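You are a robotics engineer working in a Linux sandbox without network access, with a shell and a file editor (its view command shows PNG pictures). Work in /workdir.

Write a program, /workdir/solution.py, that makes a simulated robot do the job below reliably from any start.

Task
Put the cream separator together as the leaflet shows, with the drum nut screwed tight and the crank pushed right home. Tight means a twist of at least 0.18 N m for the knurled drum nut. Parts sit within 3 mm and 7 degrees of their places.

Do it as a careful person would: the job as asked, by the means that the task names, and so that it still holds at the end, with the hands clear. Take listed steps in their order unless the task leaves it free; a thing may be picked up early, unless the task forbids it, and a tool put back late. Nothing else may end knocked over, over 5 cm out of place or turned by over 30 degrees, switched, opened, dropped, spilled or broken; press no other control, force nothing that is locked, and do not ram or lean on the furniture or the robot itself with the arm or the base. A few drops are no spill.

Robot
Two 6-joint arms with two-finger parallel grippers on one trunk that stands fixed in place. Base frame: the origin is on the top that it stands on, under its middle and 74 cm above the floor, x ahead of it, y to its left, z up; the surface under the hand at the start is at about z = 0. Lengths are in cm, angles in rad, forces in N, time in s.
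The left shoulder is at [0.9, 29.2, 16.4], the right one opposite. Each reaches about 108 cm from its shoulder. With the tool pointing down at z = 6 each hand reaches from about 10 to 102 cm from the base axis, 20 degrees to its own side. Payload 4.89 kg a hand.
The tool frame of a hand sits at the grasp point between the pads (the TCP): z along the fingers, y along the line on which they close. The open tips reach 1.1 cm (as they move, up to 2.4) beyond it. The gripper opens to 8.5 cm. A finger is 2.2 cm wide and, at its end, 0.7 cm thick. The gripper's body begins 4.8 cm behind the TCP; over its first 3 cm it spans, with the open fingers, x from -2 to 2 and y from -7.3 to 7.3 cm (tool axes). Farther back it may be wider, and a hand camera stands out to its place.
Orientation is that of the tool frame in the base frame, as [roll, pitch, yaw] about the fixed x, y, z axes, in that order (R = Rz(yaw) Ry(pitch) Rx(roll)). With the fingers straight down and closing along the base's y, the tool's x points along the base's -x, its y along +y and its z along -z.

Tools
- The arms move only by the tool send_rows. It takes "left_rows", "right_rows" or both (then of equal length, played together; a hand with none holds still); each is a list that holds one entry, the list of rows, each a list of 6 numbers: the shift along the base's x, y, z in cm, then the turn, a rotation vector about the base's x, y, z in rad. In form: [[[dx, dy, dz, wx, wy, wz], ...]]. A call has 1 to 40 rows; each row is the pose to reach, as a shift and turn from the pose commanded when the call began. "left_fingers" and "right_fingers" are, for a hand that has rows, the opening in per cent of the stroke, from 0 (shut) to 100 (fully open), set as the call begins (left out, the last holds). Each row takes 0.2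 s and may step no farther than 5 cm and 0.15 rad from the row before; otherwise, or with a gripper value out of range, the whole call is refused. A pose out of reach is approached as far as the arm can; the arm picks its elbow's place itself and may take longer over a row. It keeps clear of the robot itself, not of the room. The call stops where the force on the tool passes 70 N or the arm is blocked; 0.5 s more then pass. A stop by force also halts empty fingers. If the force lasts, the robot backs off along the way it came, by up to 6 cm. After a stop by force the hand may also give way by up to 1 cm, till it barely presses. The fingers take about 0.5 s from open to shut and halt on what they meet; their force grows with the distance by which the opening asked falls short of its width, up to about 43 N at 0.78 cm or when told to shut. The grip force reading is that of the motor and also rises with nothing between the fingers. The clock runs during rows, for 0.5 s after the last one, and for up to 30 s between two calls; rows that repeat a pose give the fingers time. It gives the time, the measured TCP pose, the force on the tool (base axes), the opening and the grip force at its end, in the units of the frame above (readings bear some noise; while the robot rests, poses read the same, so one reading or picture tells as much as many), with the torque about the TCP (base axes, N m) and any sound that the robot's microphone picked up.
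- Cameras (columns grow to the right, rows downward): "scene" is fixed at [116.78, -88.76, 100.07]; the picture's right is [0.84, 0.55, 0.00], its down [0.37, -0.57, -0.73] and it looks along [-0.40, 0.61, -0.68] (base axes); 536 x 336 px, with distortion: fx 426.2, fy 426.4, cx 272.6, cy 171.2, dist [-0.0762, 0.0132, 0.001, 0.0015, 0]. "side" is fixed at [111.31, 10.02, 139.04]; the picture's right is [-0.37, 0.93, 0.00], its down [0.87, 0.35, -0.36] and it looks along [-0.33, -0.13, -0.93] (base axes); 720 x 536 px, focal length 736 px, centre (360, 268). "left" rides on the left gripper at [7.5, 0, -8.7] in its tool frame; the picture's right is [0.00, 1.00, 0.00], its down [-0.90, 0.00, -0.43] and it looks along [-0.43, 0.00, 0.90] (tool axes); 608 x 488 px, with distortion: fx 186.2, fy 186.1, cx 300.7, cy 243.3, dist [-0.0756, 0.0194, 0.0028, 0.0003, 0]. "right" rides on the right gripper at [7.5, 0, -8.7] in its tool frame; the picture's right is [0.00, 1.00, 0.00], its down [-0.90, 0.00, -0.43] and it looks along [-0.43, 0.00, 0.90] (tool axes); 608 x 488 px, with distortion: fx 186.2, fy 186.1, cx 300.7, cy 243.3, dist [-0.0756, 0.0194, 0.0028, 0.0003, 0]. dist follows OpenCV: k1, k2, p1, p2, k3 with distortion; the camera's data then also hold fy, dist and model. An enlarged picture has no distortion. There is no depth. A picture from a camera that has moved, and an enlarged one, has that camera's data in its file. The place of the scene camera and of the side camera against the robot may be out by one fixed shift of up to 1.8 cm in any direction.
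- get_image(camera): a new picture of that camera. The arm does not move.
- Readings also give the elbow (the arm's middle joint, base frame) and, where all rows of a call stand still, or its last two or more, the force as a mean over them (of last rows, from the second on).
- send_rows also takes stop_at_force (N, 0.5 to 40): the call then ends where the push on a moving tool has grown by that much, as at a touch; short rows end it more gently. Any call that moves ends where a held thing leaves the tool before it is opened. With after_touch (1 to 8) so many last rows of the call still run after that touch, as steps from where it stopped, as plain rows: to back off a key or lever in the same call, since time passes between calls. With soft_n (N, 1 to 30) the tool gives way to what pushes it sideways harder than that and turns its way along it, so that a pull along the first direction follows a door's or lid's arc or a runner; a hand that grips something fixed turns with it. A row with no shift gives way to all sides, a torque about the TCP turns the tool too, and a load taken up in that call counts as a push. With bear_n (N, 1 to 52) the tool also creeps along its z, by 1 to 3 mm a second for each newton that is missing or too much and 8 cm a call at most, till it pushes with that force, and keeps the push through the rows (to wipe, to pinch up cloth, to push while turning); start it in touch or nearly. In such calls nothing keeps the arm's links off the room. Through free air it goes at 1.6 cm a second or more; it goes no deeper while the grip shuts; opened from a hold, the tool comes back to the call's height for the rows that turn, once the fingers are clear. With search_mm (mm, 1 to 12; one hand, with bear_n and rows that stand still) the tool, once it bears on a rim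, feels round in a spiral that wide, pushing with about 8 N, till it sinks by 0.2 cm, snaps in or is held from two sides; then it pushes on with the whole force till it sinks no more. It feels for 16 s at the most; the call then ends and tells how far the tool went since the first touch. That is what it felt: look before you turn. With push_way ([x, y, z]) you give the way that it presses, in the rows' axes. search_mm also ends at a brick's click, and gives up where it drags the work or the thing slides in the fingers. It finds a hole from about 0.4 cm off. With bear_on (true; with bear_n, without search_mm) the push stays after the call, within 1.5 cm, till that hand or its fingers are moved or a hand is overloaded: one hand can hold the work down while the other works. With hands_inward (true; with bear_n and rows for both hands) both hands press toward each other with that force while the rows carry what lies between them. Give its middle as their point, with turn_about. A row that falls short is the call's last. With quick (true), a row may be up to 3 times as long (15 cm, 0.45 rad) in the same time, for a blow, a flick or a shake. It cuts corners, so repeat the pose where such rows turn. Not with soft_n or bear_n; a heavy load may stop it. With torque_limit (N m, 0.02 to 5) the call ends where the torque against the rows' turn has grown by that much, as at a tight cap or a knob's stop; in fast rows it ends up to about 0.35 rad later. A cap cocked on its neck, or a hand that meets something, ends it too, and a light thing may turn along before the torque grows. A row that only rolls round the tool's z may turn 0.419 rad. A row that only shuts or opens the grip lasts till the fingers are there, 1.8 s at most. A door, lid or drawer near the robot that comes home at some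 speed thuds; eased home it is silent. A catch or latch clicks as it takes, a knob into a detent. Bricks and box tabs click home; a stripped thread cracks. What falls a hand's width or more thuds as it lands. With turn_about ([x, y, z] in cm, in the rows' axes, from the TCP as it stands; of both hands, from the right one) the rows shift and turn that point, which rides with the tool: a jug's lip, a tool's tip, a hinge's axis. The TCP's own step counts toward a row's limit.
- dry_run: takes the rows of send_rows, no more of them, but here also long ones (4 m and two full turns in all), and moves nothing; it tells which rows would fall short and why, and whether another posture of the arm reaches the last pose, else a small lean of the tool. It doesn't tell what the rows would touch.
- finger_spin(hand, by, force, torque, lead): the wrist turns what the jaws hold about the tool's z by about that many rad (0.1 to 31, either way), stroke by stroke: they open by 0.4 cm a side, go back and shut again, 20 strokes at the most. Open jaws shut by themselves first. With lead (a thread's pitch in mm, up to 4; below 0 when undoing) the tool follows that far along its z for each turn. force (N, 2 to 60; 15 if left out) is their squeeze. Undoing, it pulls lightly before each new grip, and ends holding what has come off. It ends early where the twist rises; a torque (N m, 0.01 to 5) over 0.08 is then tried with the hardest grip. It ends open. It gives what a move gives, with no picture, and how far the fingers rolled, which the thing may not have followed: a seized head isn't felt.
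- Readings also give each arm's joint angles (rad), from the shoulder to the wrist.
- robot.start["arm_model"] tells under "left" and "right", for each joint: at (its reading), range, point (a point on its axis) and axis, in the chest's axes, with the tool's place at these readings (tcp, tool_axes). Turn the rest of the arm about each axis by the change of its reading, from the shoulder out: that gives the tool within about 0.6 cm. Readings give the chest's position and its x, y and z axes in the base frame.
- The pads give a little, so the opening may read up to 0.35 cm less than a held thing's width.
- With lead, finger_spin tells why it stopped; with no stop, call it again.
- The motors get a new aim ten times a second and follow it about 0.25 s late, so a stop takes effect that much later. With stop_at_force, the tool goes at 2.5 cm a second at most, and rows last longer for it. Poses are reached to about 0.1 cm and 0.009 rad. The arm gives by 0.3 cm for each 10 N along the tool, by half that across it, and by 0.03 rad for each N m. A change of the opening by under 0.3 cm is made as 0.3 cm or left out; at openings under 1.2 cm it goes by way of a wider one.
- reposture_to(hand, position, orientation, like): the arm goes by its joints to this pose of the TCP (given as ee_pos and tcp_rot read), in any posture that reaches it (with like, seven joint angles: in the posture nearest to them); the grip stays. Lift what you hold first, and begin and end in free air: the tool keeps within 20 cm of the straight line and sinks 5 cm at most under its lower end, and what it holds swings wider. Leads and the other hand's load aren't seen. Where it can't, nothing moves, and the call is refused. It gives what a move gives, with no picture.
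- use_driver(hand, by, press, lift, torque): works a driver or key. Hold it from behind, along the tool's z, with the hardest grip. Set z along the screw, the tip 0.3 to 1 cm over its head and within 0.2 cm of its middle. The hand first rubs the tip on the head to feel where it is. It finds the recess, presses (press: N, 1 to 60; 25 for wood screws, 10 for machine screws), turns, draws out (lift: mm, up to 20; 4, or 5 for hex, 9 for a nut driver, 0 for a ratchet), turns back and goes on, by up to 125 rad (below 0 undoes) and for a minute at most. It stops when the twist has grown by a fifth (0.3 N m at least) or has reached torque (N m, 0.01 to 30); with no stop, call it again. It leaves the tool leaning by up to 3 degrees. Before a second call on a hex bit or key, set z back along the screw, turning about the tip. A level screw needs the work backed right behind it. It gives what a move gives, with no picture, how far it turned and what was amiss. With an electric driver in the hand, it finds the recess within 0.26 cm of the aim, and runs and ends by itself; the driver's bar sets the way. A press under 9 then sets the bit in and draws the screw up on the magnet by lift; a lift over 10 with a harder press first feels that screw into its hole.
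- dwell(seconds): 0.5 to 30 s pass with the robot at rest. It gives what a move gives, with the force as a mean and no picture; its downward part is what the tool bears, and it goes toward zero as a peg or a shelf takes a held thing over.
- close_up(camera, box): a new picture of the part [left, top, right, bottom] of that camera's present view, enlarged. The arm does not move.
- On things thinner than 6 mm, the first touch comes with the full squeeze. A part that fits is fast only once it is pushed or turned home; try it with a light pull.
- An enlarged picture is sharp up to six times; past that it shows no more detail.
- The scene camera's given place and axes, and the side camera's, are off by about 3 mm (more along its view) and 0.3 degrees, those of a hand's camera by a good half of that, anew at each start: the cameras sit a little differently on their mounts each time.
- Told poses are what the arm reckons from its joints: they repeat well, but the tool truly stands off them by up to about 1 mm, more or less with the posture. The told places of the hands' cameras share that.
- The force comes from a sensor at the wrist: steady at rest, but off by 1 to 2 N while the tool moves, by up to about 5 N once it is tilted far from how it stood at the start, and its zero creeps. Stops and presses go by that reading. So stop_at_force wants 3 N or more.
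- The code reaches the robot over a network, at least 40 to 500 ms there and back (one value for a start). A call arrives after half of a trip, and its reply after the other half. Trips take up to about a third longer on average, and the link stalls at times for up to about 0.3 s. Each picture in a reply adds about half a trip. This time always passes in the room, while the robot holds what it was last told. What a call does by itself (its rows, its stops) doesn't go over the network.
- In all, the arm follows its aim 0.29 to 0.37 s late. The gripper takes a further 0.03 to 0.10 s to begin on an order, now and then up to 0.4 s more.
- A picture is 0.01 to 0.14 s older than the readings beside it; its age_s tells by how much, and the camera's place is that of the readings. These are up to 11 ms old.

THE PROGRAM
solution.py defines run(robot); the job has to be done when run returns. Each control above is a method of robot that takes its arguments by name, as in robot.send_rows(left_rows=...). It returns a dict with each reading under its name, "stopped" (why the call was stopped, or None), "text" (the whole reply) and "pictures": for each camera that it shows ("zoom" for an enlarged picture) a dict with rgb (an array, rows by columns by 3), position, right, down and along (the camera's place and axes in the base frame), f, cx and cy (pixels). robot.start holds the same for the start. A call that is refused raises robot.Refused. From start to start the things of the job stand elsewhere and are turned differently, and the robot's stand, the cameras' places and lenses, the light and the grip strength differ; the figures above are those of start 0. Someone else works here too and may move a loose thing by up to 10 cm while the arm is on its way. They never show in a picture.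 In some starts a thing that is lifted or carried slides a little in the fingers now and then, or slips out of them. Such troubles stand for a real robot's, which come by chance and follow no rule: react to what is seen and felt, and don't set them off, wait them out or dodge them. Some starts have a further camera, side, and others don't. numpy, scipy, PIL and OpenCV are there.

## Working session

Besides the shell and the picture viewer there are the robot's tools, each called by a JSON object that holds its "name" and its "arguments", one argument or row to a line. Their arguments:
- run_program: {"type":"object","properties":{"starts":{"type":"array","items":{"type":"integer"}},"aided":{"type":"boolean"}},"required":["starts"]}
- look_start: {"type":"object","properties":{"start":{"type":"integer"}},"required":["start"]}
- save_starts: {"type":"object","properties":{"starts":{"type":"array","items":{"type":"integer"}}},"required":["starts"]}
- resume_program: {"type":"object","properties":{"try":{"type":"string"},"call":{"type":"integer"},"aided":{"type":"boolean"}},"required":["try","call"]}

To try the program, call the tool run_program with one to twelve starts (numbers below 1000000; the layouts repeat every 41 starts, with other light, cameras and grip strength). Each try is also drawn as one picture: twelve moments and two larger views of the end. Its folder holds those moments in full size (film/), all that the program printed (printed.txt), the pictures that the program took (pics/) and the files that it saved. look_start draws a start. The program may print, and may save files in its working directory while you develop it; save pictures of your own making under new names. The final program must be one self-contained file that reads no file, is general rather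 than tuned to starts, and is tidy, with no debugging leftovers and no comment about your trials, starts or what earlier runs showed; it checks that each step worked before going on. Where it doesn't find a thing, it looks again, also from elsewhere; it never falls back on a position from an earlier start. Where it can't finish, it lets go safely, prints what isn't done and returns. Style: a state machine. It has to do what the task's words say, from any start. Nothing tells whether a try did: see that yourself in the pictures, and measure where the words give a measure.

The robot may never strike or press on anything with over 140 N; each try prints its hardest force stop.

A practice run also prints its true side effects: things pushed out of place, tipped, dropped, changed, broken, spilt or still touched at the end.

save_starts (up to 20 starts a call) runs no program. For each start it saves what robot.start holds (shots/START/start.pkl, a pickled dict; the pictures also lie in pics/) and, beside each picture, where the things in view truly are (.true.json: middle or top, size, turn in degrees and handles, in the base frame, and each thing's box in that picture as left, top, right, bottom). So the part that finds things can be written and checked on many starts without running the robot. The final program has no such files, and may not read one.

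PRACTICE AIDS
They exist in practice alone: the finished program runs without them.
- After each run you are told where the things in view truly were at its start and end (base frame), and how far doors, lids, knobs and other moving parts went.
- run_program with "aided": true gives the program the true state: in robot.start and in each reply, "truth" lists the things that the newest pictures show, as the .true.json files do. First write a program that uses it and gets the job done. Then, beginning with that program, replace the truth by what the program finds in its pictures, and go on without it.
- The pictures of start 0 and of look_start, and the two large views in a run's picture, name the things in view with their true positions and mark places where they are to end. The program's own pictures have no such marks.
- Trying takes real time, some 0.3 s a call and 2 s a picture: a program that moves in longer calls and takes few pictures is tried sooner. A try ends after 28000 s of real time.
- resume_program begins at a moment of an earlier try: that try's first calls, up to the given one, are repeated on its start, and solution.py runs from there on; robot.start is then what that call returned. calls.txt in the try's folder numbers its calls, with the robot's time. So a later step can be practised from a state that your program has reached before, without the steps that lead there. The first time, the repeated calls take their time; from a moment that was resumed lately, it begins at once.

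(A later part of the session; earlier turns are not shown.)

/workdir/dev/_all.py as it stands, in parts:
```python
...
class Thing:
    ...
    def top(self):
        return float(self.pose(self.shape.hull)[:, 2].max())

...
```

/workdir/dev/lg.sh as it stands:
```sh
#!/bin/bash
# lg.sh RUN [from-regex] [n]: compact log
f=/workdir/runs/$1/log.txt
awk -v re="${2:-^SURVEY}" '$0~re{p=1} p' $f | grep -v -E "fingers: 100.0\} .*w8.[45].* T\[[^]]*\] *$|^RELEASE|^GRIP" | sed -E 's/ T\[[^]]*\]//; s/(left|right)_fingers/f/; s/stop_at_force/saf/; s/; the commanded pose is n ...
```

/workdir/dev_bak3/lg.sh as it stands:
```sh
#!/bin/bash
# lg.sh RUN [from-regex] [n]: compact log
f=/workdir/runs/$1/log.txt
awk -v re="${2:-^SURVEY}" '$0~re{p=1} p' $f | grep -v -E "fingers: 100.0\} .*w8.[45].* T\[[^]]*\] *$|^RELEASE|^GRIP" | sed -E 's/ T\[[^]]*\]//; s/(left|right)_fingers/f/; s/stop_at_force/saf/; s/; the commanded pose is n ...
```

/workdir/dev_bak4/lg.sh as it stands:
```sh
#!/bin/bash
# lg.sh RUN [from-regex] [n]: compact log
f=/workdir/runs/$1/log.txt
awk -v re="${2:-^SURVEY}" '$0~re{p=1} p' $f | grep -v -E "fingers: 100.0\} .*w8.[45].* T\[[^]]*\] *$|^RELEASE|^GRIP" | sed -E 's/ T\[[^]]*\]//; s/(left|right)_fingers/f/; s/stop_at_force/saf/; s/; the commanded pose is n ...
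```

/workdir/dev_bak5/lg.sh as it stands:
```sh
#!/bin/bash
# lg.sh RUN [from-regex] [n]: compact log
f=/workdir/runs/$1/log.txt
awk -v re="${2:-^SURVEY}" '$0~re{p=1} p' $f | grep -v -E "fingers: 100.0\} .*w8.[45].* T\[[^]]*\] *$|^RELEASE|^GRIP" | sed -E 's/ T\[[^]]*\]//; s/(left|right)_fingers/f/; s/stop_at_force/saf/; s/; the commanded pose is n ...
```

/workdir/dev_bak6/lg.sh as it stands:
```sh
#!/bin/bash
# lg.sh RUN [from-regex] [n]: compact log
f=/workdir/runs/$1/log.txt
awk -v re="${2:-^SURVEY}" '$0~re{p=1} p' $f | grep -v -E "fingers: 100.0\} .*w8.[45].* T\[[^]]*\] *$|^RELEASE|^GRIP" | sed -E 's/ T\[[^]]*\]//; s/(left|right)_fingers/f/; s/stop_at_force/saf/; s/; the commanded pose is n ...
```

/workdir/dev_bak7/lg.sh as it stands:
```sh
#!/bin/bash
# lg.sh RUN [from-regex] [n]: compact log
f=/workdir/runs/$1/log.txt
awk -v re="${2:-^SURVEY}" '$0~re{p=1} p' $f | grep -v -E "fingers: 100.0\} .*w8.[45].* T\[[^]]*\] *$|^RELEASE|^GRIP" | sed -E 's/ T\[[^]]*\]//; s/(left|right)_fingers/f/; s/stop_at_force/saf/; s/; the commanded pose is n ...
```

{"name": "run_program", "arguments": {
  "starts": [64,65,67,68,70,71,73,74,76,77],
  "aided": true
}}

```text
start 64: the program ran to its end; ended at 1671 s after 575 calls; force stops 1, the hardest at 70 N; side effects: none; picture: runs/045_start64/film.png
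truly, at the start (base frame, cm): separator stand middle [53.5, 10.0, 5.2], turned 32.0 degrees; drum bottom middle [32.0, -26.5, 4.9], turned 155.0 degrees; drum seal middle [44.4, -25.2, 1.9], turned 90.0 degrees; milk distributor middle [44.4, -16.8, 3.1], turned 90.0 degrees; cone disc middle [67.4, -36.6, 1.6], turned 7.0 degrees; cone disc middle [69.6, -25.2, 2.5], turned 90.0 degrees; cone disc middle [69.6, -16.8, 2.5], turned 90.0 degrees; cone disc middle [69.8, -1.7, 1.2], turned 117.0 degrees; cone disc middle [57.5, -36.2, 1.6], turned 97.0 degrees; cone disc middle [61.2, -25.2, 2.5], turned 90.0 degrees; cone disc middle [61.2, -16.8, 2.5], turned 90.0 degrees; brass cone middle [61.2, -8.4, 2.8], turned 90.0 degrees; drum hood middle [44.4, -8.4, 4.0], turned 90.0 degrees; milk float middle [52.8, -25.2, 1.8], turned 90.0 degrees; milk stopper middle [52.8, -16.8, 4.6], turned 90.0 degrees; separator crank middle [52.9, -8.5, 1.8], turned 90.0 degrees
truly, at the end (base frame, cm): separator stand middle [53.5, 10.0, 5.2], turned 32.0 degrees; drum bottom middle [51.5, 8.8, 10.7], turned 119.0 degrees; drum seal middle [51.5, 8.8, 7.8], turned 64.0 degrees; milk distributor middle [51.6, 8.8, 10.3], turned 98.0 degrees; cone disc middle [51.6, 8.8, 11.3], turned 61.0 degrees; cone disc middle [51.5, 8.8, 10.4], turned 120.0 degrees; cone disc middle [51.6, 8.8, 9.4], turned 96.0 degrees; cone disc middle [51.6, 8.8, 11.8], turned 124.0 degrees; cone disc middle [51.6, 8.8, 10.9], turned 151.0 degrees; cone disc middle [51.6, 8.8, 9.9], turned 120.0 degrees; cone disc middle [51.6, 8.8, 8.9], turned 119.0 degrees; brass cone middle [51.6, 8.8, 12.6], turned 97.0 degrees; drum hood middle [51.5, 8.8, 11.1], turned 96.0 degrees; milk float middle [51.7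, 8.7, 18.1], turned 123.0 degrees; milk stopper middle [51.6, 8.7, 23.5], turned -148.0 degrees; separator crank middle [61.8, 15.1, 4.9], turned 32.0 degrees
cone disc: put down to be taken anew
stopper: it doesn't go on
stopper: it isn't in its place
stopper: put down to be taken anew
crank: put down to be taken anew
The separator is put together.

start 65: the program ran to its end; ended at 1573 s after 477 calls; force stops 0; side effects: none; picture: runs/045_start65/film.png
truly, at the start (base frame, cm): separator stand middle [55.4, 13.0, 5.2], turned 86.0 degrees; drum bottom middle [31.9, -19.0, 4.9], turned -127.0 degrees; drum seal middle [44.4, -20.2, 1.9], turned 90.0 degrees; milk distributor middle [42.8, -11.9, 3.1], turned 104.0 degrees; cone disc middle [73.2, -29.4, 1.6], turned -52.0 degrees; cone disc middle [69.6, -20.2, 2.5], turned 90.0 degrees; cone disc middle [69.6, -11.8, 2.5], turned 90.0 degrees; cone disc middle [70.6, 15.7, 0.8], turned -134.0 degrees; cone disc middle [61.2, -28.6, 2.5], turned 90.0 degrees; cone disc middle [61.2, -20.2, 2.5], turned 90.0 degrees; cone disc middle [61.2, -11.8, 2.5], turned 90.0 degrees; brass cone middle [67.9, 5.0, 1.1], turned -127.0 degrees; drum hood middle [44.4, -3.4, 4.0], turned 90.0 degrees; milk float middle [54.0, -22.6, 1.8], turned -110.0 degrees; milk stopper middle [55.1, -11.0, 1.4], turned 15.0 degrees; separator crank middle [52.9, -3.5, 1.8], turned 90.0 degrees
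truly, at the end (base frame, cm): separator stand middle [55.4, 13.0, 5.2], turned 86.0 degrees; drum bottom middle [55.3, 10.7, 10.7], turned 172.0 degrees; drum seal middle [55.2, 10.6, 7.8], turned -42.0 degrees; milk distributor middle [55.3, 10.7, 10.3], turned 119.0 degrees; cone disc middle [55.2, 10.7, 11.8], turned -17.0 degrees; cone disc middle [55.2, 10.7, 10.9], turned 126.0 degrees; cone disc middle [55.2, 10.7, 9.9], turned 103.0 degrees; cone disc middle [55.2, 10.7, 9.4], turned -121.0 degrees; cone disc middle [55.2, 10.7, 11.3], turned 124.0 degrees; cone disc middle [55.3, 10.6, 10.4], turned 105.0 degrees; cone disc middle [55.3, 10.6, 8.9], turned 103.0 degrees; brass cone middle [55.2, 10.7, 12.6], turned -114.0 degrees; drum hood middle [55.3, 10.7, 11.1], turned 101.0 degrees; milk float middle [55.3, 10.7, 18.1], turned -93.0 degrees; milk stopper middle [55.3, 10.8, 23.5], turned 85.0 degrees; separator crank middle [56.0, 22.7, 4.9], turned 86.0 degrees
crank: put down to be taken anew
crank: put down to be taken anew
The separator is put together.

start 67: the program ran to its end; ended at 1329 s after 460 calls; force stops 1, the hardest at 70 N; side effects: none; picture: runs/045_start67/film.png
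truly, at the start (base frame, cm): separator stand middle [52.6, 14.8, 5.2], turned 137.0 degrees; drum bottom middle [33.3, -24.0, 4.9], turned -89.0 degrees; drum seal middle [44.4, -25.2, 1.9], turned 90.0 degrees; milk distributor middle [47.9, -16.8, 3.1], turned -87.0 degrees; cone disc middle [69.6, -33.6, 2.5], turned 90.0 degrees; cone disc middle [69.6, -25.2, 2.5], turned 90.0 degrees; cone disc middle [69.6, -16.8, 2.5], turned 90.0 degrees; cone disc middle [66.9, -1.7, 1.2], turned 171.0 degrees; cone disc middle [57.4, -35.2, 1.6], turned 9.0 degrees; cone disc middle [61.2, -25.2, 2.5], turned 90.0 degrees; cone disc middle [61.2, -16.8, 2.5], turned 90.0 degrees; brass cone middle [71.7, 14.6, 1.1], turned 1.0 degrees; drum hood middle [44.4, -8.4, 4.0], turned 90.0 degrees; milk float middle [52.7, -28.3, 1.8], turned -9.0 degrees; milk stopper middle [52.8, -16.8, 4.6], turned 90.0 degrees; separator crank middle [52.9, -8.5, 1.8], turned 90.0 degrees
truly, at the end (base frame, cm): separator stand middle [52.6, 14.8, 5.2], turned 137.0 degrees; drum bottom middle [54.3, 13.2, 10.7], turned -135.0 degrees; drum seal middle [54.2, 13.2, 7.8], turned 84.0 degrees; milk distributor middle [54.3, 13.2, 10.3], turned -64.0 degrees; cone disc middle [54.3, 13.2, 11.8], turned 134.0 degrees; cone disc middle [54.3, 13.1, 10.9], turned 134.0 degrees; cone disc middle [54.3, 13.1, 9.4], turned 111.0 degrees; cone disc middle [54.3, 13.1, 9.9], turned 171.0 degrees; cone disc middle [54.3, 13.1, 11.3], turned 53.0 degrees; cone disc middle [54.3, 13.1, 10.4], turned 113.0 degrees; cone disc middle [54.3, 13.1, 8.9], turned 111.0 degrees; brass cone middle [54.3, 13.2, 12.6], turned -1.0 degrees; drum hood middle [54.2, 13.2, 11.1], turned 110.0 degrees; milk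 float middle [54.4, 13.2, 18.1], turned 15.0 degrees; milk stopper middle [54.4, 13.1, 23.5], turned 136.0 degrees; separator crank middle [45.5, 21.5, 4.9], turned 137.0 degrees
crank: put down to be taken anew
crank: put down to be taken anew
The separator is put together.

start 68: the program ran to its end; ended at 1358 s after 448 calls; force stops 0; side effects: none; picture: runs/045_start68/film.png
truly, at the start (base frame, cm): separator stand middle [53.9, 1.9, 5.2], turned 172.0 degrees; drum bottom middle [32.1, -31.9, 4.9], turned 45.0 degrees; drum seal middle [44.9, -30.5, 1.9], turned 91.0 degrees; milk distributor middle [44.8, -22.1, 3.1], turned 91.0 degrees; cone disc middle [70.2, -43.8, 1.4], turned -68.0 degrees; cone disc middle [74.3, -33.2, 1.6], turned 55.0 degrees; cone disc middle [70.0, -21.9, 2.5], turned 91.0 degrees; cone disc middle [70.8, -7.5, 1.3], turned -95.0 degrees; cone disc middle [61.8, -38.8, 2.5], turned 91.0 degrees; cone disc middle [61.7, -30.4, 2.5], turned 91.0 degrees; cone disc middle [61.6, -22.0, 2.5], turned 91.0 degrees; brass cone middle [61.6, -13.6, 2.8], turned 91.0 degrees; drum hood middle [44.8, -13.7, 4.0], turned 91.0 degrees; milk float middle [52.2, -27.5, 1.8], turned 88.0 degrees; milk stopper middle [53.2, -22.0, 4.6], turned 91.0 degrees; separator crank middle [53.2, -13.7, 1.8], turned 91.0 degrees
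truly, at the end (base frame, cm): separator stand middle [53.9, 1.9, 5.2], turned 172.0 degrees; drum bottom middle [56.1, 1.6, 10.7], turned 79.0 degrees; drum seal middle [56.2, 1.5, 7.8], turned 86.0 degrees; milk distributor middle [56.1, 1.5, 10.3], turned 103.0 degrees; cone disc middle [56.2, 1.6, 11.8], turned -13.0 degrees; cone disc middle [56.2, 1.6, 10.9], turned 90.0 degrees; cone disc middle [56.2, 1.5, 9.4], turned 126.0 degrees; cone disc middle [56.2, 1.5, 10.4], turned -83.0 degrees; cone disc middle [56.2, 1.6, 11.3], turned 127.0 degrees; cone disc middle [56.2, 1.5, 9.9], turned 126.0 degrees; cone disc middle [56.2, 1.5, 8.9], turned 126.0 degrees; brass cone middle [56.2, 1.6, 12.6], turned 101.0 degrees; drum hood middle [56.2, 1.6, 11.1], turned 99.0 degrees; milk float middle [56.2, 1.6, 18.1], turned 104.0 degrees; milk stopper middle [56.2, 1.4, 23.5], turned 172.0 degrees; separator crank middle [44.2, 3.3, 4.9], turned 172.0 degrees
steel spout: it isn't where it was
The separator is put together.

start 70: the program ran to its end; ended at 2215 s after 658 calls; force stops 0; side effects: none; picture: runs/045_start70/film.png
truly, at the start (base frame, cm): separator stand middle [50.3, 15.2, 5.2], turned 94.0 degrees; drum bottom middle [39.4, -33.6, 5.7], turned 90.0 degrees; drum seal middle [39.4, -25.2, 1.9], turned 90.0 degrees; milk distributor middle [31.9, -29.4, 2.3], turned -82.0 degrees; cone disc middle [66.6, -36.8, 1.6], turned -77.0 degrees; cone disc middle [64.6, -25.2, 2.5], turned 90.0 degrees; cone disc middle [64.6, -16.8, 2.5], turned 90.0 degrees; cone disc middle [61.0, -2.0, 1.3], turned 61.0 degrees; cone disc middle [55.3, -38.4, 1.5], turned 55.0 degrees; cone disc middle [56.2, -25.2, 2.5], turned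 90.0 degrees; cone disc middle [56.2, -16.8, 2.5], turned 90.0 degrees; brass cone middle [64.2, 11.6, 1.1], turned -168.0 degrees; drum hood middle [39.4, -8.4, 4.0], turned 90.0 degrees; milk float middle [47.8, -25.2, 1.8], turned 90.0 degrees; milk stopper middle [47.8, -16.8, 4.6], turned 90.0 degrees; separator crank middle [47.9, -8.5, 1.8], turned 90.0 degrees
truly, at the end (base frame, cm): separator stand middle [50.3, 15.2, 5.2], turned 94.0 degrees; drum bottom middle [50.5, 12.9, 10.7], turned 90.0 degrees; drum seal middle [50.4, 12.9, 7.8], turned 103.0 degrees; milk distributor middle [50.5, 12.9, 10.3], turned -37.0 degrees; cone disc middle [50.5, 12.8, 9.9], turned -32.0 degrees; cone disc middle [50.5, 12.9, 8.9], turned 112.0 degrees; cone disc middle [50.5, 12.9, 10.9], turned 148.0 degrees; cone disc middle [50.5, 12.9, 11.8], turned 62.0 degrees; cone disc middle [50.5, 12.9, 10.4], turned 124.0 degrees; cone disc middle [50.5, 12.9, 9.4], turned 69.0 degrees; cone disc middle [50.5, 12.9, 11.3], turned 111.0 degrees; brass cone middle [50.5, 12.9, 12.6], turned -167.0 degrees; drum hood middle [50.4, 12.9, 11.1], turned 93.0 degrees; milk float middle [50.5, 12.9, 18.1], turned 116.0 degrees; milk stopper middle [50.6, 12.9, 23.5], turned 95.0 degrees; separator crank middle [23.0, -32.1, 1.0], turned 126.0 degrees
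way to it
cone disc: there is no room to take it
cone disc: no way to it
cone disc: no way to it
cone disc: no way to it
cone disc: there is no room to take it
cone disc: put down to be taken anew
cone disc: it has left the fingers
cone disc: it isn't in its place
cone disc: it has left the fingers
cone disc: it has left the fingers
cone disc: put down to be taken anew
tank: the fingers missed it
tank: it isn't where it was
crank: put down to be taken anew
crank: put down to be taken anew
crank: it has left the fingers
crank: not found
crank: it isn't in its place
crank: not found
crank: it isn't in its place
crank: not found
crank: it isn't in its place
crank: not found
Not in place: crank

start 71: the program ran to its end; ended at 1737 s after 547 calls; force stops 0; side effects: none; picture: runs/045_start71/film.png
truly, at the start (base frame, cm): separator stand middle [55.1, 10.1, 5.2], turned 120.0 degrees; drum bottom middle [32.9, -22.5, 4.9], turned 22.0 degrees; drum seal middle [44.4, -25.2, 1.9], turned 90.0 degrees; milk distributor middle [44.4, -16.8, 3.1], turned 90.0 degrees; cone disc middle [69.6, -33.6, 2.5], turned 90.0 degrees; cone disc middle [69.6, -25.2, 2.5], turned 90.0 degrees; cone disc middle [73.2, -16.1, 1.6], turned 115.0 degrees; cone disc middle [66.3, -5.6, 1.6], turned 50.0 degrees; cone disc middle [57.1, -34.0, 1.6], turned -163.0 degrees; cone disc middle [61.2, -25.2, 2.5], turned 90.0 degrees; cone disc middle [61.2, -16.8, 2.5], turned 90.0 degrees; brass cone middle [68.1, 25.3, 1.6], turned 92.0 degrees; drum hood middle [44.4, -8.4, 4.0], turned 90.0 degrees; milk float middle [54.3, -24.9, 1.8], turned -44.0 degrees; milk stopper middle [54.8, -19.3, 1.4], turned -80.0 degrees; separator crank middle [52.9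, -8.5, 1.8], turned 90.0 degrees
truly, at the end (base frame, cm): separator stand middle [54.6, 11.0, 5.2], turned 120.0 degrees; drum bottom middle [55.7, 9.0, 10.7], turned 30.0 degrees; drum seal middle [55.7, 8.9, 7.8], turned 115.0 degrees; milk distributor middle [55.7, 9.0, 10.3], turned 98.0 degrees; cone disc middle [55.7, 9.0, 11.8], turned 118.0 degrees; cone disc middle [55.7, 9.0, 10.9], turned 119.0 degrees; cone disc middle [55.7, 9.1, 9.9], turned 144.0 degrees; cone disc middle [55.6, 9.1, 8.9], turned 80.0 degrees; cone disc middle [55.7, 9.0, 11.3], turned -135.0 degrees; cone disc middle [55.7, 9.0, 10.4], turned 119.0 degrees; cone disc middle [55.7, 9.1, 9.4], turned 120.0 degrees; brass cone middle [55.7, 8.9, 12.6], turned 75.0 degrees; drum hood middle [55.6, 9.0, 11.1], turned 119.0 degrees; milk float middle [55.5, 9.1, 18.1], turned -15.0 degrees; milk stopper middle [55.7, 8.8, 23.5], turned 110.0 degrees; separator crank middle [49.7, 19.4, 4.9], turned 120.0 degrees
stopper: there is no room to take it
stopper: put down to be taken anew
crank: put down to be taken anew
crank: put down to be taken anew
crank: it isn't in its place
crank: put down to be taken anew
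Not in place: stopper

start 73: the program ran to its end; ended at 1361 s after 480 calls; force stops 0; side effects: none; picture: runs/045_start73/film.png
truly, at the start (base frame, cm): separator stand middle [46.6, 5.5, 5.2], turned 78.0 degrees; drum bottom middle [31.8, -40.9, 5.7], turned -13.0 degrees; drum seal middle [34.4, -30.2, 1.9], turned 90.0 degrees; milk distributor middle [34.4, -21.8, 3.1], turned 90.0 degrees; cone disc middle [59.8, -44.2, 1.3], turned -128.0 degrees; cone disc middle [58.0, -35.1, 1.6], turned 173.0 degrees; cone disc middle [65.1, -25.2, 1.4], turned 72.0 degrees; cone disc middle [60.1, 3.0, 0.8], turned -30.0 degrees; cone disc middle [51.2, -38.6, 2.5], turned 90.0 degrees; cone disc middle [51.2, -30.2, 2.5], turned 90.0 degrees; cone disc middle [51.2, -21.8, 2.5], turned 90.0 degrees; brass cone middle [59.5, -5.7, 1.1], turned 85.0 degrees; drum hood middle [34.4, -13.4, 4.0], turned 90.0 degrees; milk float middle [42.8, -30.2, 1.8], turned 90.0 degrees; milk stopper middle [42.8, -21.8, 4.6], turned 90.0 degrees; separator crank middle [42.9, -13.5, 1.8], turned 90.0 degrees
truly, at the end (base frame, cm): separator stand middle [46.6, 5.5, 5.2], turned 78.0 degrees; drum bottom middle [46.1, 3.3, 10.7], turned -16.0 degrees; drum seal middle [46.2, 3.3, 7.8], turned 108.0 degrees; milk distributor middle [46.1, 3.3, 10.3], turned 118.0 degrees; cone disc middle [46.2, 3.2, 11.8], turned -76.0 degrees; cone disc middle [46.2, 3.2, 10.4], turned -159.0 degrees; cone disc middle [46.1, 3.3, 11.3], turned 100.0 degrees; cone disc middle [46.2, 3.2, 8.9], turned -23.0 degrees; cone disc middle [46.1, 3.3, 10.9], turned 142.0 degrees; cone disc middle [46.2, 3.2, 9.9], turned 119.0 degrees; cone disc middle [46.2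, 3.2, 9.4], turned 119.0 degrees; brass cone middle [46.1, 3.2, 12.6], turned 90.0 degrees; drum hood middle [46.2, 3.2, 11.1], turned 101.0 degrees; milk float middle [46.1, 3.6, 18.1], turned 122.0 degrees; milk stopper middle [46.1, 3.5, 23.5], turned 78.0 degrees; separator crank middle [48.6, 15.1, 4.9], turned 78.0 degrees
drum bottom: it doesn't go on
crank: put down to be taken anew
crank: put down to be taken anew
The separator is put together.

start 74: the program ran to its end; ended at 1991 s after 664 calls; force stops 0; side effects: none; picture: runs/045_start74/film.png
truly, at the start (base frame, cm): separator stand middle [56.9, 8.6, 5.2], turned 70.0 degrees; drum bottom middle [42.5, -37.9, 5.7], turned 176.0 degrees; drum seal middle [44.4, -30.2, 1.9], turned 90.0 degrees; milk distributor middle [47.4, -21.7, 3.1], turned -105.0 degrees; cone disc middle [71.8, -42.1, 1.6], turned 5.0 degrees; cone disc middle [69.6, -30.2, 2.5], turned 90.0 degrees; cone disc middle [69.6, -21.8, 2.5], turned 90.0 degrees; cone disc middle [68.7, -8.2, 1.4], turned 167.0 degrees; cone disc middle [57.5, -40.8, 1.6], turned -77.0 degrees; cone disc middle [61.2, -30.2, 2.5], turned 90.0 degrees; cone disc middle [61.2, -21.8, 2.5], turned 90.0 degrees; brass cone middle [70.9, 1.6, 1.1], turned -28.0 degrees; drum hood middle [44.4, -13.4, 4.0], turned 90.0 degrees; milk float middle [53.1, -28.2, 1.8], turned -166.0 degrees; milk stopper middle [52.8, -21.8, 4.6], turned 90.0 degrees; separator crank middle [52.9, -13.5, 1.8], turned 90.0 degrees
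truly, at the end (base frame, cm): separator stand middle [56.4, 8.8, 5.2], turned 73.0 degrees; drum bottom middle [55.8, 6.6, 10.7], turned 160.0 degrees; drum seal middle [55.7, 6.7, 7.8], turned 84.0 degrees; milk distributor middle [55.8, 6.7, 10.3], turned -80.0 degrees; cone disc middle [55.8, 6.6, 11.8], turned 52.0 degrees; cone disc middle [55.8, 6.7, 10.4], turned 114.0 degrees; cone disc middle [55.7, 6.7, 9.4], turned 113.0 degrees; cone disc middle [55.8, 6.7, 10.9], turned 168.0 degrees; cone disc middle [55.8, 6.7, 11.3], turned -30.0 degrees; cone disc middle [55.8, 6.7, 9.9], turned 136.0 degrees; cone disc middle [55.7, 6.6, 8.9], turned 114.0 degrees; brass cone middle [55.8, 6.6, 12.6], turned -28.0 degrees; drum hood middle [55.8, 6.7, 11.1], turned 113.0 degrees; milk float middle [55.6, 6.7, 18.1], turned -138.0 degrees; milk stopper middle [55.7, 6.8, 23.5], turned -107.0 degrees; separator crank middle [59.2, 18.2, 4.9], turned 73.0 degrees
drum bottom: it doesn't go on
seal: it isn't where it was
stopper: it isn't in its place
stopper: there is no room to take it
stopper: it isn't in its place
stopper: there is no room to take it
stopper: it isn't in its place
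stopper: it isn't in its place
stopper: put down to be taken anew
crank: put down to be taken anew
crank: put down to be taken anew
The separator is put together.

start 76: the program ran to its end; ended at 1372 s after 457 calls; force stops 1, the hardest at 70 N; side effects: none; picture: runs/045_start76/film.png
truly, at the start (base frame, cm): separator stand middle [54.0, 12.0, 5.2], turned 90.0 degrees; drum bottom middle [34.9, -17.5, 4.9], turned -33.0 degrees; drum seal middle [44.4, -20.2, 1.9], turned 90.0 degrees; milk distributor middle [43.7, -12.9, 3.1], turned -163.0 degrees; cone disc middle [69.6, -28.6, 2.5], turned 90.0 degrees; cone disc middle [74.3, -19.3, 1.5], turned 20.0 degrees; cone disc middle [69.6, -11.8, 2.5], turned 90.0 degrees; cone disc middle [62.3, 26.4, 0.8], turned -137.0 degrees; cone disc middle [62.4, -32.6, 1.6], turned -78.0 degrees; cone disc middle [61.2, -20.2, 2.5], turned 90.0 degrees; cone disc middle [61.2, -11.8, 2.5], turned 90.0 degrees; brass cone middle [71.3, 6.7, 1.1], turned 146.0 degrees; drum hood middle [44.4, -3.4, 4.0], turned 90.0 degrees; milk float middle [52.8, -20.2, 1.8], turned 90.0 degrees; milk stopper middle [52.8, -11.8, 4.6], turned 90.0 degrees; separator crank middle [52.9, -3.5, 1.8], turned 90.0 degrees
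truly, at the end (base frame, cm): separator stand middle [54.0, 12.0, 5.2], turned 90.0 degrees; drum bottom middle [54.0, 9.7, 10.7], turned -1.0 degrees; drum seal middle [54.0, 9.8, 7.8], turned 89.0 degrees; milk distributor middle [54.0, 9.7, 10.3], turned -138.0 degrees; cone disc middle [54.0, 9.7, 10.9], turned 114.0 degrees; cone disc middle [54.1, 9.7, 11.8], turned 43.0 degrees; cone disc middle [54.1, 9.7, 9.4], turned 114.0 degrees; cone disc middle [54.0, 9.7, 9.9], turned -158.0 degrees; cone disc middle [54.0, 9.7, 11.3], turned -33.0 degrees; cone disc middle [54.0, 9.8, 10.4], turned 112.0 degrees; cone disc middle [54.0, 9.7, 8.9], turned 114.0 degrees; brass cone middle [54.0, 9.7, 12.6], turned 147.0 degrees; drum hood middle [54.0, 9.7, 11.1], turned 94.0 degrees; milk float middle [54.5, 9.8, 18.1], turned 110.0 degrees; milk stopper middle [54.3, 9.7, 23.5], turned 89.0 degrees; separator crank middle [54.0, 21.7, 4.9], turned 90.0 degrees
crank: put down to be taken anew
crank: put down to be taken anew
The separator is put together.

start 77: the program ran to its end; ended at 1535 s after 506 calls; force stops 0; side effects: none; picture: runs/045_start77/film.png
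truly, at the start (base frame, cm): separator stand middle [60.1, 15.5, 5.2], turned -121.0 degrees; drum bottom middle [47.0, -32.0, 5.7], turned -176.0 degrees; drum seal middle [44.8, -20.7, 1.9], turned 88.0 degrees; milk distributor middle [45.1, -12.3, 3.1], turned 88.0 degrees; cone disc middle [74.4, -33.8, 1.3], turned 62.0 degrees; cone disc middle [70.0, -21.6, 2.5], turned 88.0 degrees; cone disc middle [70.3, -13.2, 2.5], turned 88.0 degrees; cone disc middle [70.6, -4.8, 2.5], turned 88.0 degrees; cone disc middle [61.3, -29.7, 2.5], turned 88.0 degrees; cone disc middle [61.6, -21.3, 2.5], turned 88.0 degrees; cone disc middle [61.9, -12.9, 2.5], turned 88.0 degrees; brass cone middle [62.2, -4.5, 2.8], turned 88.0 degrees; drum hood middle [43.4, 6.4, 3.2], turned 88.0 degrees; milk float middle [55.0, -23.2, 1.8], turned -79.0 degrees; milk stopper middle [53.5, -12.6, 4.6], turned 88.0 degrees; separator crank middle [53.9, -4.3, 1.8], turned 88.0 degrees
truly, at the end (base frame, cm): separator stand middle [60.1, 15.5, 5.2], turned -121.0 degrees; drum bottom middle [61.3, 17.4, 10.7], turned 148.0 degrees; drum seal middle [61.2, 17.4, 7.8], turned 69.0 degrees; milk distributor middle [61.3, 17.4, 10.3], turned 101.0 degrees; cone disc middle [61.3, 17.4, 11.8], turned 98.0 degrees; cone disc middle [61.3, 17.4, 10.9], turned 122.0 degrees; cone disc middle [61.3, 17.4, 9.9], turned 101.0 degrees; cone disc middle [61.3, 17.4, 8.9], turned 100.0 degrees; cone disc middle [61.4, 17.4, 11.3], turned 123.0 degrees; cone disc middle [61.3, 17.4, 10.4], turned 122.0 degrees; cone disc middle [61.3, 17.4, 9.4], turned 100.0 degrees; brass cone middle [61.3, 17.4, 12.6], turned 99.0 degrees; drum hood middle [61.3, 17.5, 11.1], turned 86.0 degrees;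 milk float middle [61.4, 17.4, 18.1], turned -48.0 degrees; milk stopper middle [61.4, 17.4, 23.5], turned 58.0 degrees; separator crank middle [55.1, 7.1, 4.9], turned -121.0 degrees
brass cone: it has left the fingers
hood: it has left the fingers
drum nut: it has left the fingers
The separator is put together.
```

```bash
cd /workdir/dev; cat > top.sh <<'E'
#!/bin/bash
# top.sh RUN from to
W=${W:-175} ./lg.sh $1 "^CHOOSE $2" 900 | grep -v -E "^ plan|onlook" | awk -v e="^CHOOSE $3" '$0~e{exit} 1' | awk '/^(APPROACH|CHOOSE|CARRY)/{q=1} /^(AIM|INSERT|CHECK|INSPECT|HUNT|DRAG|SET_DOWN|REVIEW)/{q=0} !q||/^[a-z]|stopped|leant/' | grep -v -E "^(INSERT)" | awk '/fit machine.*d\[0.0,0.0,0.0\]/{next} 1' | awk '{k=$1 $2 $3; if($1=="fit"&&$2!="machine")k=$1 $2} k==p&&$1=="fit"&&$2!="machine"{next} {p=k} 1' | sed -E 's/ #[0-9]+$//; s/ c[0-9]+$//'
E
chmod +x top.sh; ./top.sh 045_start76 steel crank; echo; ./top.sh 045_start73 steel crank
```

```text
AIM steel spout left t=869
 fit machine s0.47 n569 d[0.02,-0.04,0.02] -> [53.87,9.76,-0.04] y90 t0.0 
 fit steel spout s0.55 n703 d[-0.02,0.02,-0.03] -> [53.86,9.87,16.81] y-75 t0.3 
 c301  {saf: 4.0} -> [53.9,9.72,12.27] w8.01 F[-0.6,-0.1,0.3] load [53.87,9.69,5.87] y-75 t0.2 
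 c302  {bear_n: 8.0} -> [53.91,9.73,12.24] w8.01 F[-2.3,1.1,6.0] load [53.9,9.69,5.84] y-75 t0.4 
 c303  {f: 100.0} -> [53.91,9.73,12.24] w8.51 F[-1.0,0.2,-0.2] load [53.9,9.69,5.84] y-75 t0.3 
CHECK steel spout left t=885
 fit machine s0.46 n530 d[0.0,0.02,0.03] -> [53.87,9.77,-0.01] y90 t0.0 
 fit steel spout s0.50 n762 d[-0.07,-0.05,-0.03] -> [53.8,9.72,5.86] y-75 t0.8 
AIM cream spout left t=911
 fit machine s0.43 n575 d[-0.06,-0.0,0.0] -> [53.81,9.77,-0.01] y90 t0.0 
 fit cream spout s0.53 n712 d[0.01,0.08,0.02] -> [53.9,9.89,16.97] y12 t0.3 
 c320  {saf: 4.0} -> [54.05,9.6,18.0] w4.87 F[-0.3,0.6,-0.1] load [53.89,9.73,10.95] y10 t0.1 
 c321  {bear_n: 8.0} -> [54.05,9.6,18.0] w4.87 F[-1.9,1.0,6.2] load [53.89,9.73,10.95] y10 t0.1 
 c322  {f: 68.82} -> [54.05,9.6,18.0] w5.91 F[-0.4,0.4,-0.2] load [53.89,9.73,10.95] y10 t0.1 
CHECK cream spout left t=924
 fit machine s0.43 n587 d[0.03,-0.01,0.02] -> [53.84,9.76,0.01] y90 t0.0 
 fit cream spout s0.52 n783 d[0.02,-0.14,-0.13] -> [53.86,9.62,10.88] y11 t0.8 
AIM float chamber left t=950
 fit machine s0.47 n565 d[-0.06,-0.12,0.08] -> [53.78,9.64,0.09] y90 t0.0 
 fit float chamber s0.39 n496 d[-0.16,-0.01,0.06] -> [53.64,9.74,18.3] y-16 t1.8 
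 c337  {saf: 4.0} -> [54.07,9.62,19.5] w5.77 F[-0.8,0.5,0.4] load [53.78,9.66,16.31] y-24 t0.1 
 c338  {bear_n: 8.0} -> [54.09,9.61,19.47] w5.77 F[-1.7,0.5,6.7] load [53.8,9.66,16.28] y-24 t0.3 
 c339  {f: 80.0} -> [54.09,9.61,19.47] w6.80 F[-0.8,0.3,-0.1] load [53.79,9.66,16.28] y-24 t0.4 
CHECK float chamber left t=961
 fit machine s0.44 n286 d[-0.02,0.01,0.04] -> [53.76,9.65,0.13] y89 t0.0 
 fit float chamber s0.50 n567 d[0.01,0.04,0.08] -> [53.77,9.69,16.31] y89 t1.4 
AIM float left t=988
 fit machine s0.39 n685 d[0.03,-0.06,0.05] -> [53.79,9.59,0.18] y89 t0.0 
 fit float s0.48 n329 d[-0.09,0.05,0.19] -> [53.64,9.68,20.88] y22 t0.6 err [-0.26,-0.02,0.18] t0
 c354  {saf: 4.0} -> [53.97,9.5,20.66] w1.15 F[-1.2,-0.1,0.5] load [53.82,9.53,17.26] y22 t0.3 
 c355  {f: 21.18} -> [53.97,9.5,20.66] w1.79 F[-0.8,-0.1,-0.4] load [53.82,9.52,17.26] y22 t0.3 
CHECK float left t=1000
 fit machine s0.38 n481 d[0.03,0.01,0.04] -> [53.82,9.6,0.21] y90 t0.0 
 fit float s0.50 n296 d[0.02,-0.11,0.02] -> [53.84,9.49,17.33] y90 t1.0 err [-0.27,-0.08,0.23] t0
AIM tank left t=1034
 fit machine s0.50 n125 d[-0.12,0.14,-0.0] -> [53.7,9.74,0.21] y90 t0.0 
 fit tank s0.31 n414 d[-0.16,-0.14,0.14] -> [53.66,9.48,21.21] y-45 t2.1 
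 c372  {saf: 4.0} -> [53.97,9.92,23.23] w1.76 F[-0.9,0.0,-0.9] load [53.75,9.72,19.64] y-45 t0.5 
 c373  {bear_n: 8.0,search_mm: 3.0} -> [54.29,9.84,22.44] w1.76 F[-0.1,-0.1,4.9] load [54.07,9.64,18.85] y-45 t0.4 the left tool went since the first touch: [0.26,-0.06,-0.76]
 c375  {bear_n: 8.0} -> [54.09,9.86,22.41] w1.76 F[-1.8,0.8,5.7] load [53.88,9.65,18.82] y-45 t0.6 
 c376  {f: 32.94} -> [54.08,9.86,22.41] w2.83 F[-0.5,0.1,-1.0] load [53.87,9.65,18.82] y-45 t0.6 
CHECK tank left t=1058
 fit machine s0.74 n47 d[-0.03,0.0,-0.0] -> [53.7,9.7,0.21] y90 t0.0 
 fit tank s0.27 n531 d[-0.04,-0.16,0.13] -> [53.69,9.54,18.94] y90 t2.0 
AIM stopper left t=1089
 fit machine s0.29 n262 d[0.28,0.05,-0.01] -> [54.01,9.75,0.2] y90 t0.0 
 fit stopper s0.44 n207 d[-0.93,-0.27,0.13] -> [52.79,9.45,23.07] y90 t6.4 err [-0.13,0.02,0.09] t9
 c393  {saf: 4.0} -> [54.5,9.62,28.42] w3.44 F[0.2,-0.5,-0.9] load [53.99,9.7,19.74] y90 t0.1 
 c394  {bear_n: 5.0} -> [54.51,9.62,28.41] w3.44 F[-0.6,0.0,4.9] load [54.0,9.7,19.73] y90 t0.1 
 c395  {f: 49.41} -> [54.5,9.62,28.41] w4.23 F[0.2,-0.1,-1.4] load [53.99,9.7,19.73] y90 t0.1 
CHECK stopper left t=1103
 fit machine s0.38 n165 d[-0.19,-0.07,-0.02] -> [53.82,9.67,0.19] y90 t0.0 
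 fit stopper s0.51 n214 d[-0.07,-0.02,-0.09] -> [53.75,9.65,19.7] y90 t0.5 err [-0.23,0.02,-0.06] t0

AIM steel spout left t=860
 fit machine s0.42 n578 d[-0.03,0.03,0.03] -> [46.04,3.24,-0.02] y78 t0.0 
 fit steel spout s0.53 n730 d[-0.11,0.02,-0.05] -> [45.94,3.28,16.82] y-88 t0.1 
 c312  {saf: 4.0} -> [46.13,3.24,12.28] w8.00 F[0.2,0.4,0.1] load [46.05,3.25,5.91] y-87 t0.1 
 c313  {bear_n: 8.0} -> [46.11,3.25,12.24] w7.96 F[-1.2,1.4,6.3] load [46.06,3.26,5.87] y-87 t0.2 
 c314  {f: 100.0} -> [46.1,3.25,12.24] w8.52 F[0.4,0.1,0.2] load [46.05,3.26,5.87] y-87 t0.2 
CHECK steel spout left t=874
 fit machine s0.49 n543 d[0.03,-0.03,-0.01] -> [46.07,3.21,-0.03] y78 t0.0 
 fit steel spout s0.43 n717 d[-0.03,0.03,-0.26] -> [46.04,3.24,5.62] y-87 t0.4 
AIM cream spout left t=905
 fit machine s0.45 n426 d[0.0,0.06,-0.04] -> [46.07,3.28,-0.07] y78 t0.0 
 fit cream spout s0.59 n625 d[-0.08,-0.06,0.06] -> [46.0,3.19,16.89] y0 t0.2 
 c331  {saf: 4.0} -> [46.16,3.34,18.02] w4.84 F[0.0,0.0,0.6] load [46.07,3.3,10.99] y-1 t0.3 
 c332  {bear_n: 8.0} -> [46.16,3.34,18.02] w4.84 F[-1.0,1.0,6.0] load [46.08,3.29,10.99] y-1 t0.3 
 c333  {f: 68.82} -> [46.16,3.34,18.01] w5.88 F[0.3,0.1,0.4] load [46.08,3.29,10.98] y-1 t0.3 
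CHECK cream spout left t=917
 fit machine s0.52 n462 d[0.01,-0.05,-0.01] -> [46.08,3.23,-0.08] y78 t0.0 
 fit cream spout s0.60 n689 d[-0.04,-0.01,0.13] -> [46.04,3.22,11.05] y-3 t0.2 
AIM float chamber left t=946
 fit machine s0.42 n528 d[0.02,0.17,0.04] -> [46.1,3.4,-0.04] y78 t0.0 
 fit float chamber s0.65 n414 d[-0.1,0.01,-0.02] -> [46.0,3.23,18.05] y11 t0.1 
 c350  {saf: 4.0} -> [46.21,3.39,19.5] w5.80 F[0.0,-0.1,0.3] load [46.11,3.44,16.1] y11 t0.1 
 c351  {bear_n: 8.0} -> [46.21,3.38,19.49] w5.80 F[-1.5,0.7,6.5] load [46.12,3.43,16.09] y11 t0.1 
 c352  {f: 80.0} -> [46.21,3.38,19.49] w6.79 F[0.0,0.2,0.2] load [46.12,3.43,16.09] y11 t0.1 
CHECK float chamber left t=957
 fit machine s0.62 n138 d[0.02,0.07,0.03] -> [46.11,3.47,-0.01] y79 t0.0 
 fit float chamber s0.62 n480 d[0.03,-0.02,-0.01] -> [46.14,3.44,16.08] y79 t0.1 
AIM float left t=983
 fit machine s0.42 n684 d[-0.01,-0.02,0.02] -> [46.1,3.43,0.0] y78 t0.0 
 fit float s0.44 n270 d[-0.06,0.01,-0.01] -> [46.04,3.42,20.56] y33 t0.7 err [-0.05,-0.09,-0.04] t0
 c367  {saf: 4.0} -> [46.15,3.55,20.67] w1.20 F[0.2,-0.1,0.9] load [46.12,3.53,17.06] y33 t0.4 
 c368  {f: 21.18} -> [46.15,3.55,20.67] w1.76 F[0.3,0.2,0.4] load [46.12,3.53,17.06] y33 t0.4 
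CHECK float left t=994
 fit machine s0.53 n419 d[0.02,-0.01,-0.01] -> [46.12,3.43,-0.01] y78 t0.0 
 fit float s0.50 n314 d[-0.01,0.12,0.08] -> [46.11,3.54,17.17] y78 t0.3 err [-0.1,0.05,0.07] t0
AIM tank right t=1033
 fit machine s0.47 n9 d[0.06,-0.16,-0.0] -> [46.36,3.39,-0.01] y78 t0.0 
 fit tank s0.35 n414 d[0.08,0.01,-0.09] -> [46.32,3.56,20.83] y-34 t4.2 
 c386  {saf: 4.0} -> [46.4,3.36,22.59] w1.80 F[-0.6,-0.2,1.1] load [46.34,3.59,18.77] y-34 t0.3 
 c387  {bear_n: 8.0} -> [46.41,3.37,22.49] w1.80 F[-1.3,-0.6,5.0] load [46.35,3.58,18.67] y-34 t0.3 
 c388  {f: 32.94} -> [46.41,3.37,22.49] w2.81 F[-0.7,-0.4,0.9] load [46.35,3.57,18.67] y-34 t0.4 
CHECK tank right t=1046
 fit tank s0.34 n541 d[-0.02,0.0,0.11] -> [46.29,3.55,18.7] y78 t2.9 
INSPECT tank right t=1046
 fit machine s0.51 n197 d[-0.04,-0.16,0.0] -> [46.26,3.39,-0.01] y78 t0.0 
 fit tank s0.42 n1312 d[0.08,0.18,-0.1] -> [46.34,3.57,18.49] y78 t2.8 
AIM stopper right t=1099
 fit machine s0.42 n339 d[0.05,0.2,-0.07] -> [46.31,3.59,-0.08] y78 t0.0 
 fit stopper s0.40 n202 d[-0.42,0.04,-0.12] -> [45.81,3.37,22.54] y78 t3.3 err [0.33,0.01,-0.22] t7
AIM stopper right t=1102
 fit machine s0.36 n473 d[0.08,-0.04,-0.07] -> [46.4,3.55,-0.15] y79 t0.0 
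 fit stopper s0.49 n212 d[0.02,-0.05,-0.07] -> [46.35,3.61,22.54] y78 t0.1 err [0.55,-0.08,-0.71] t3
 c416  {saf: 4.0} -> [45.59,3.66,28.77] w3.40 F[0.3,-0.3,0.8] load [46.48,3.47,19.25] y79 t0.1 
 c417  {bear_n: 5.0} -> [45.58,3.71,28.49] w3.40 F[1.0,-0.7,2.2] load [46.5,3.51,18.97] y79 t0.3 
 c418  {f: 49.41} -> [45.48,3.69,28.37] w4.20 F[-0.1,-0.0,1.4] load [46.35,3.52,18.85] y79 t0.1 
CHECK stopper right t=1114
 fit machine s0.57 n177 d[-0.17,0.02,-0.01] -> [46.22,3.57,-0.16] y79 t0.0 
 fit stopper s0.41 n190 d[0.03,0.01,0.07] -> [46.25,3.58,19.51] y78 t1.0 err [0.09,0.08,-0.24] t0
```

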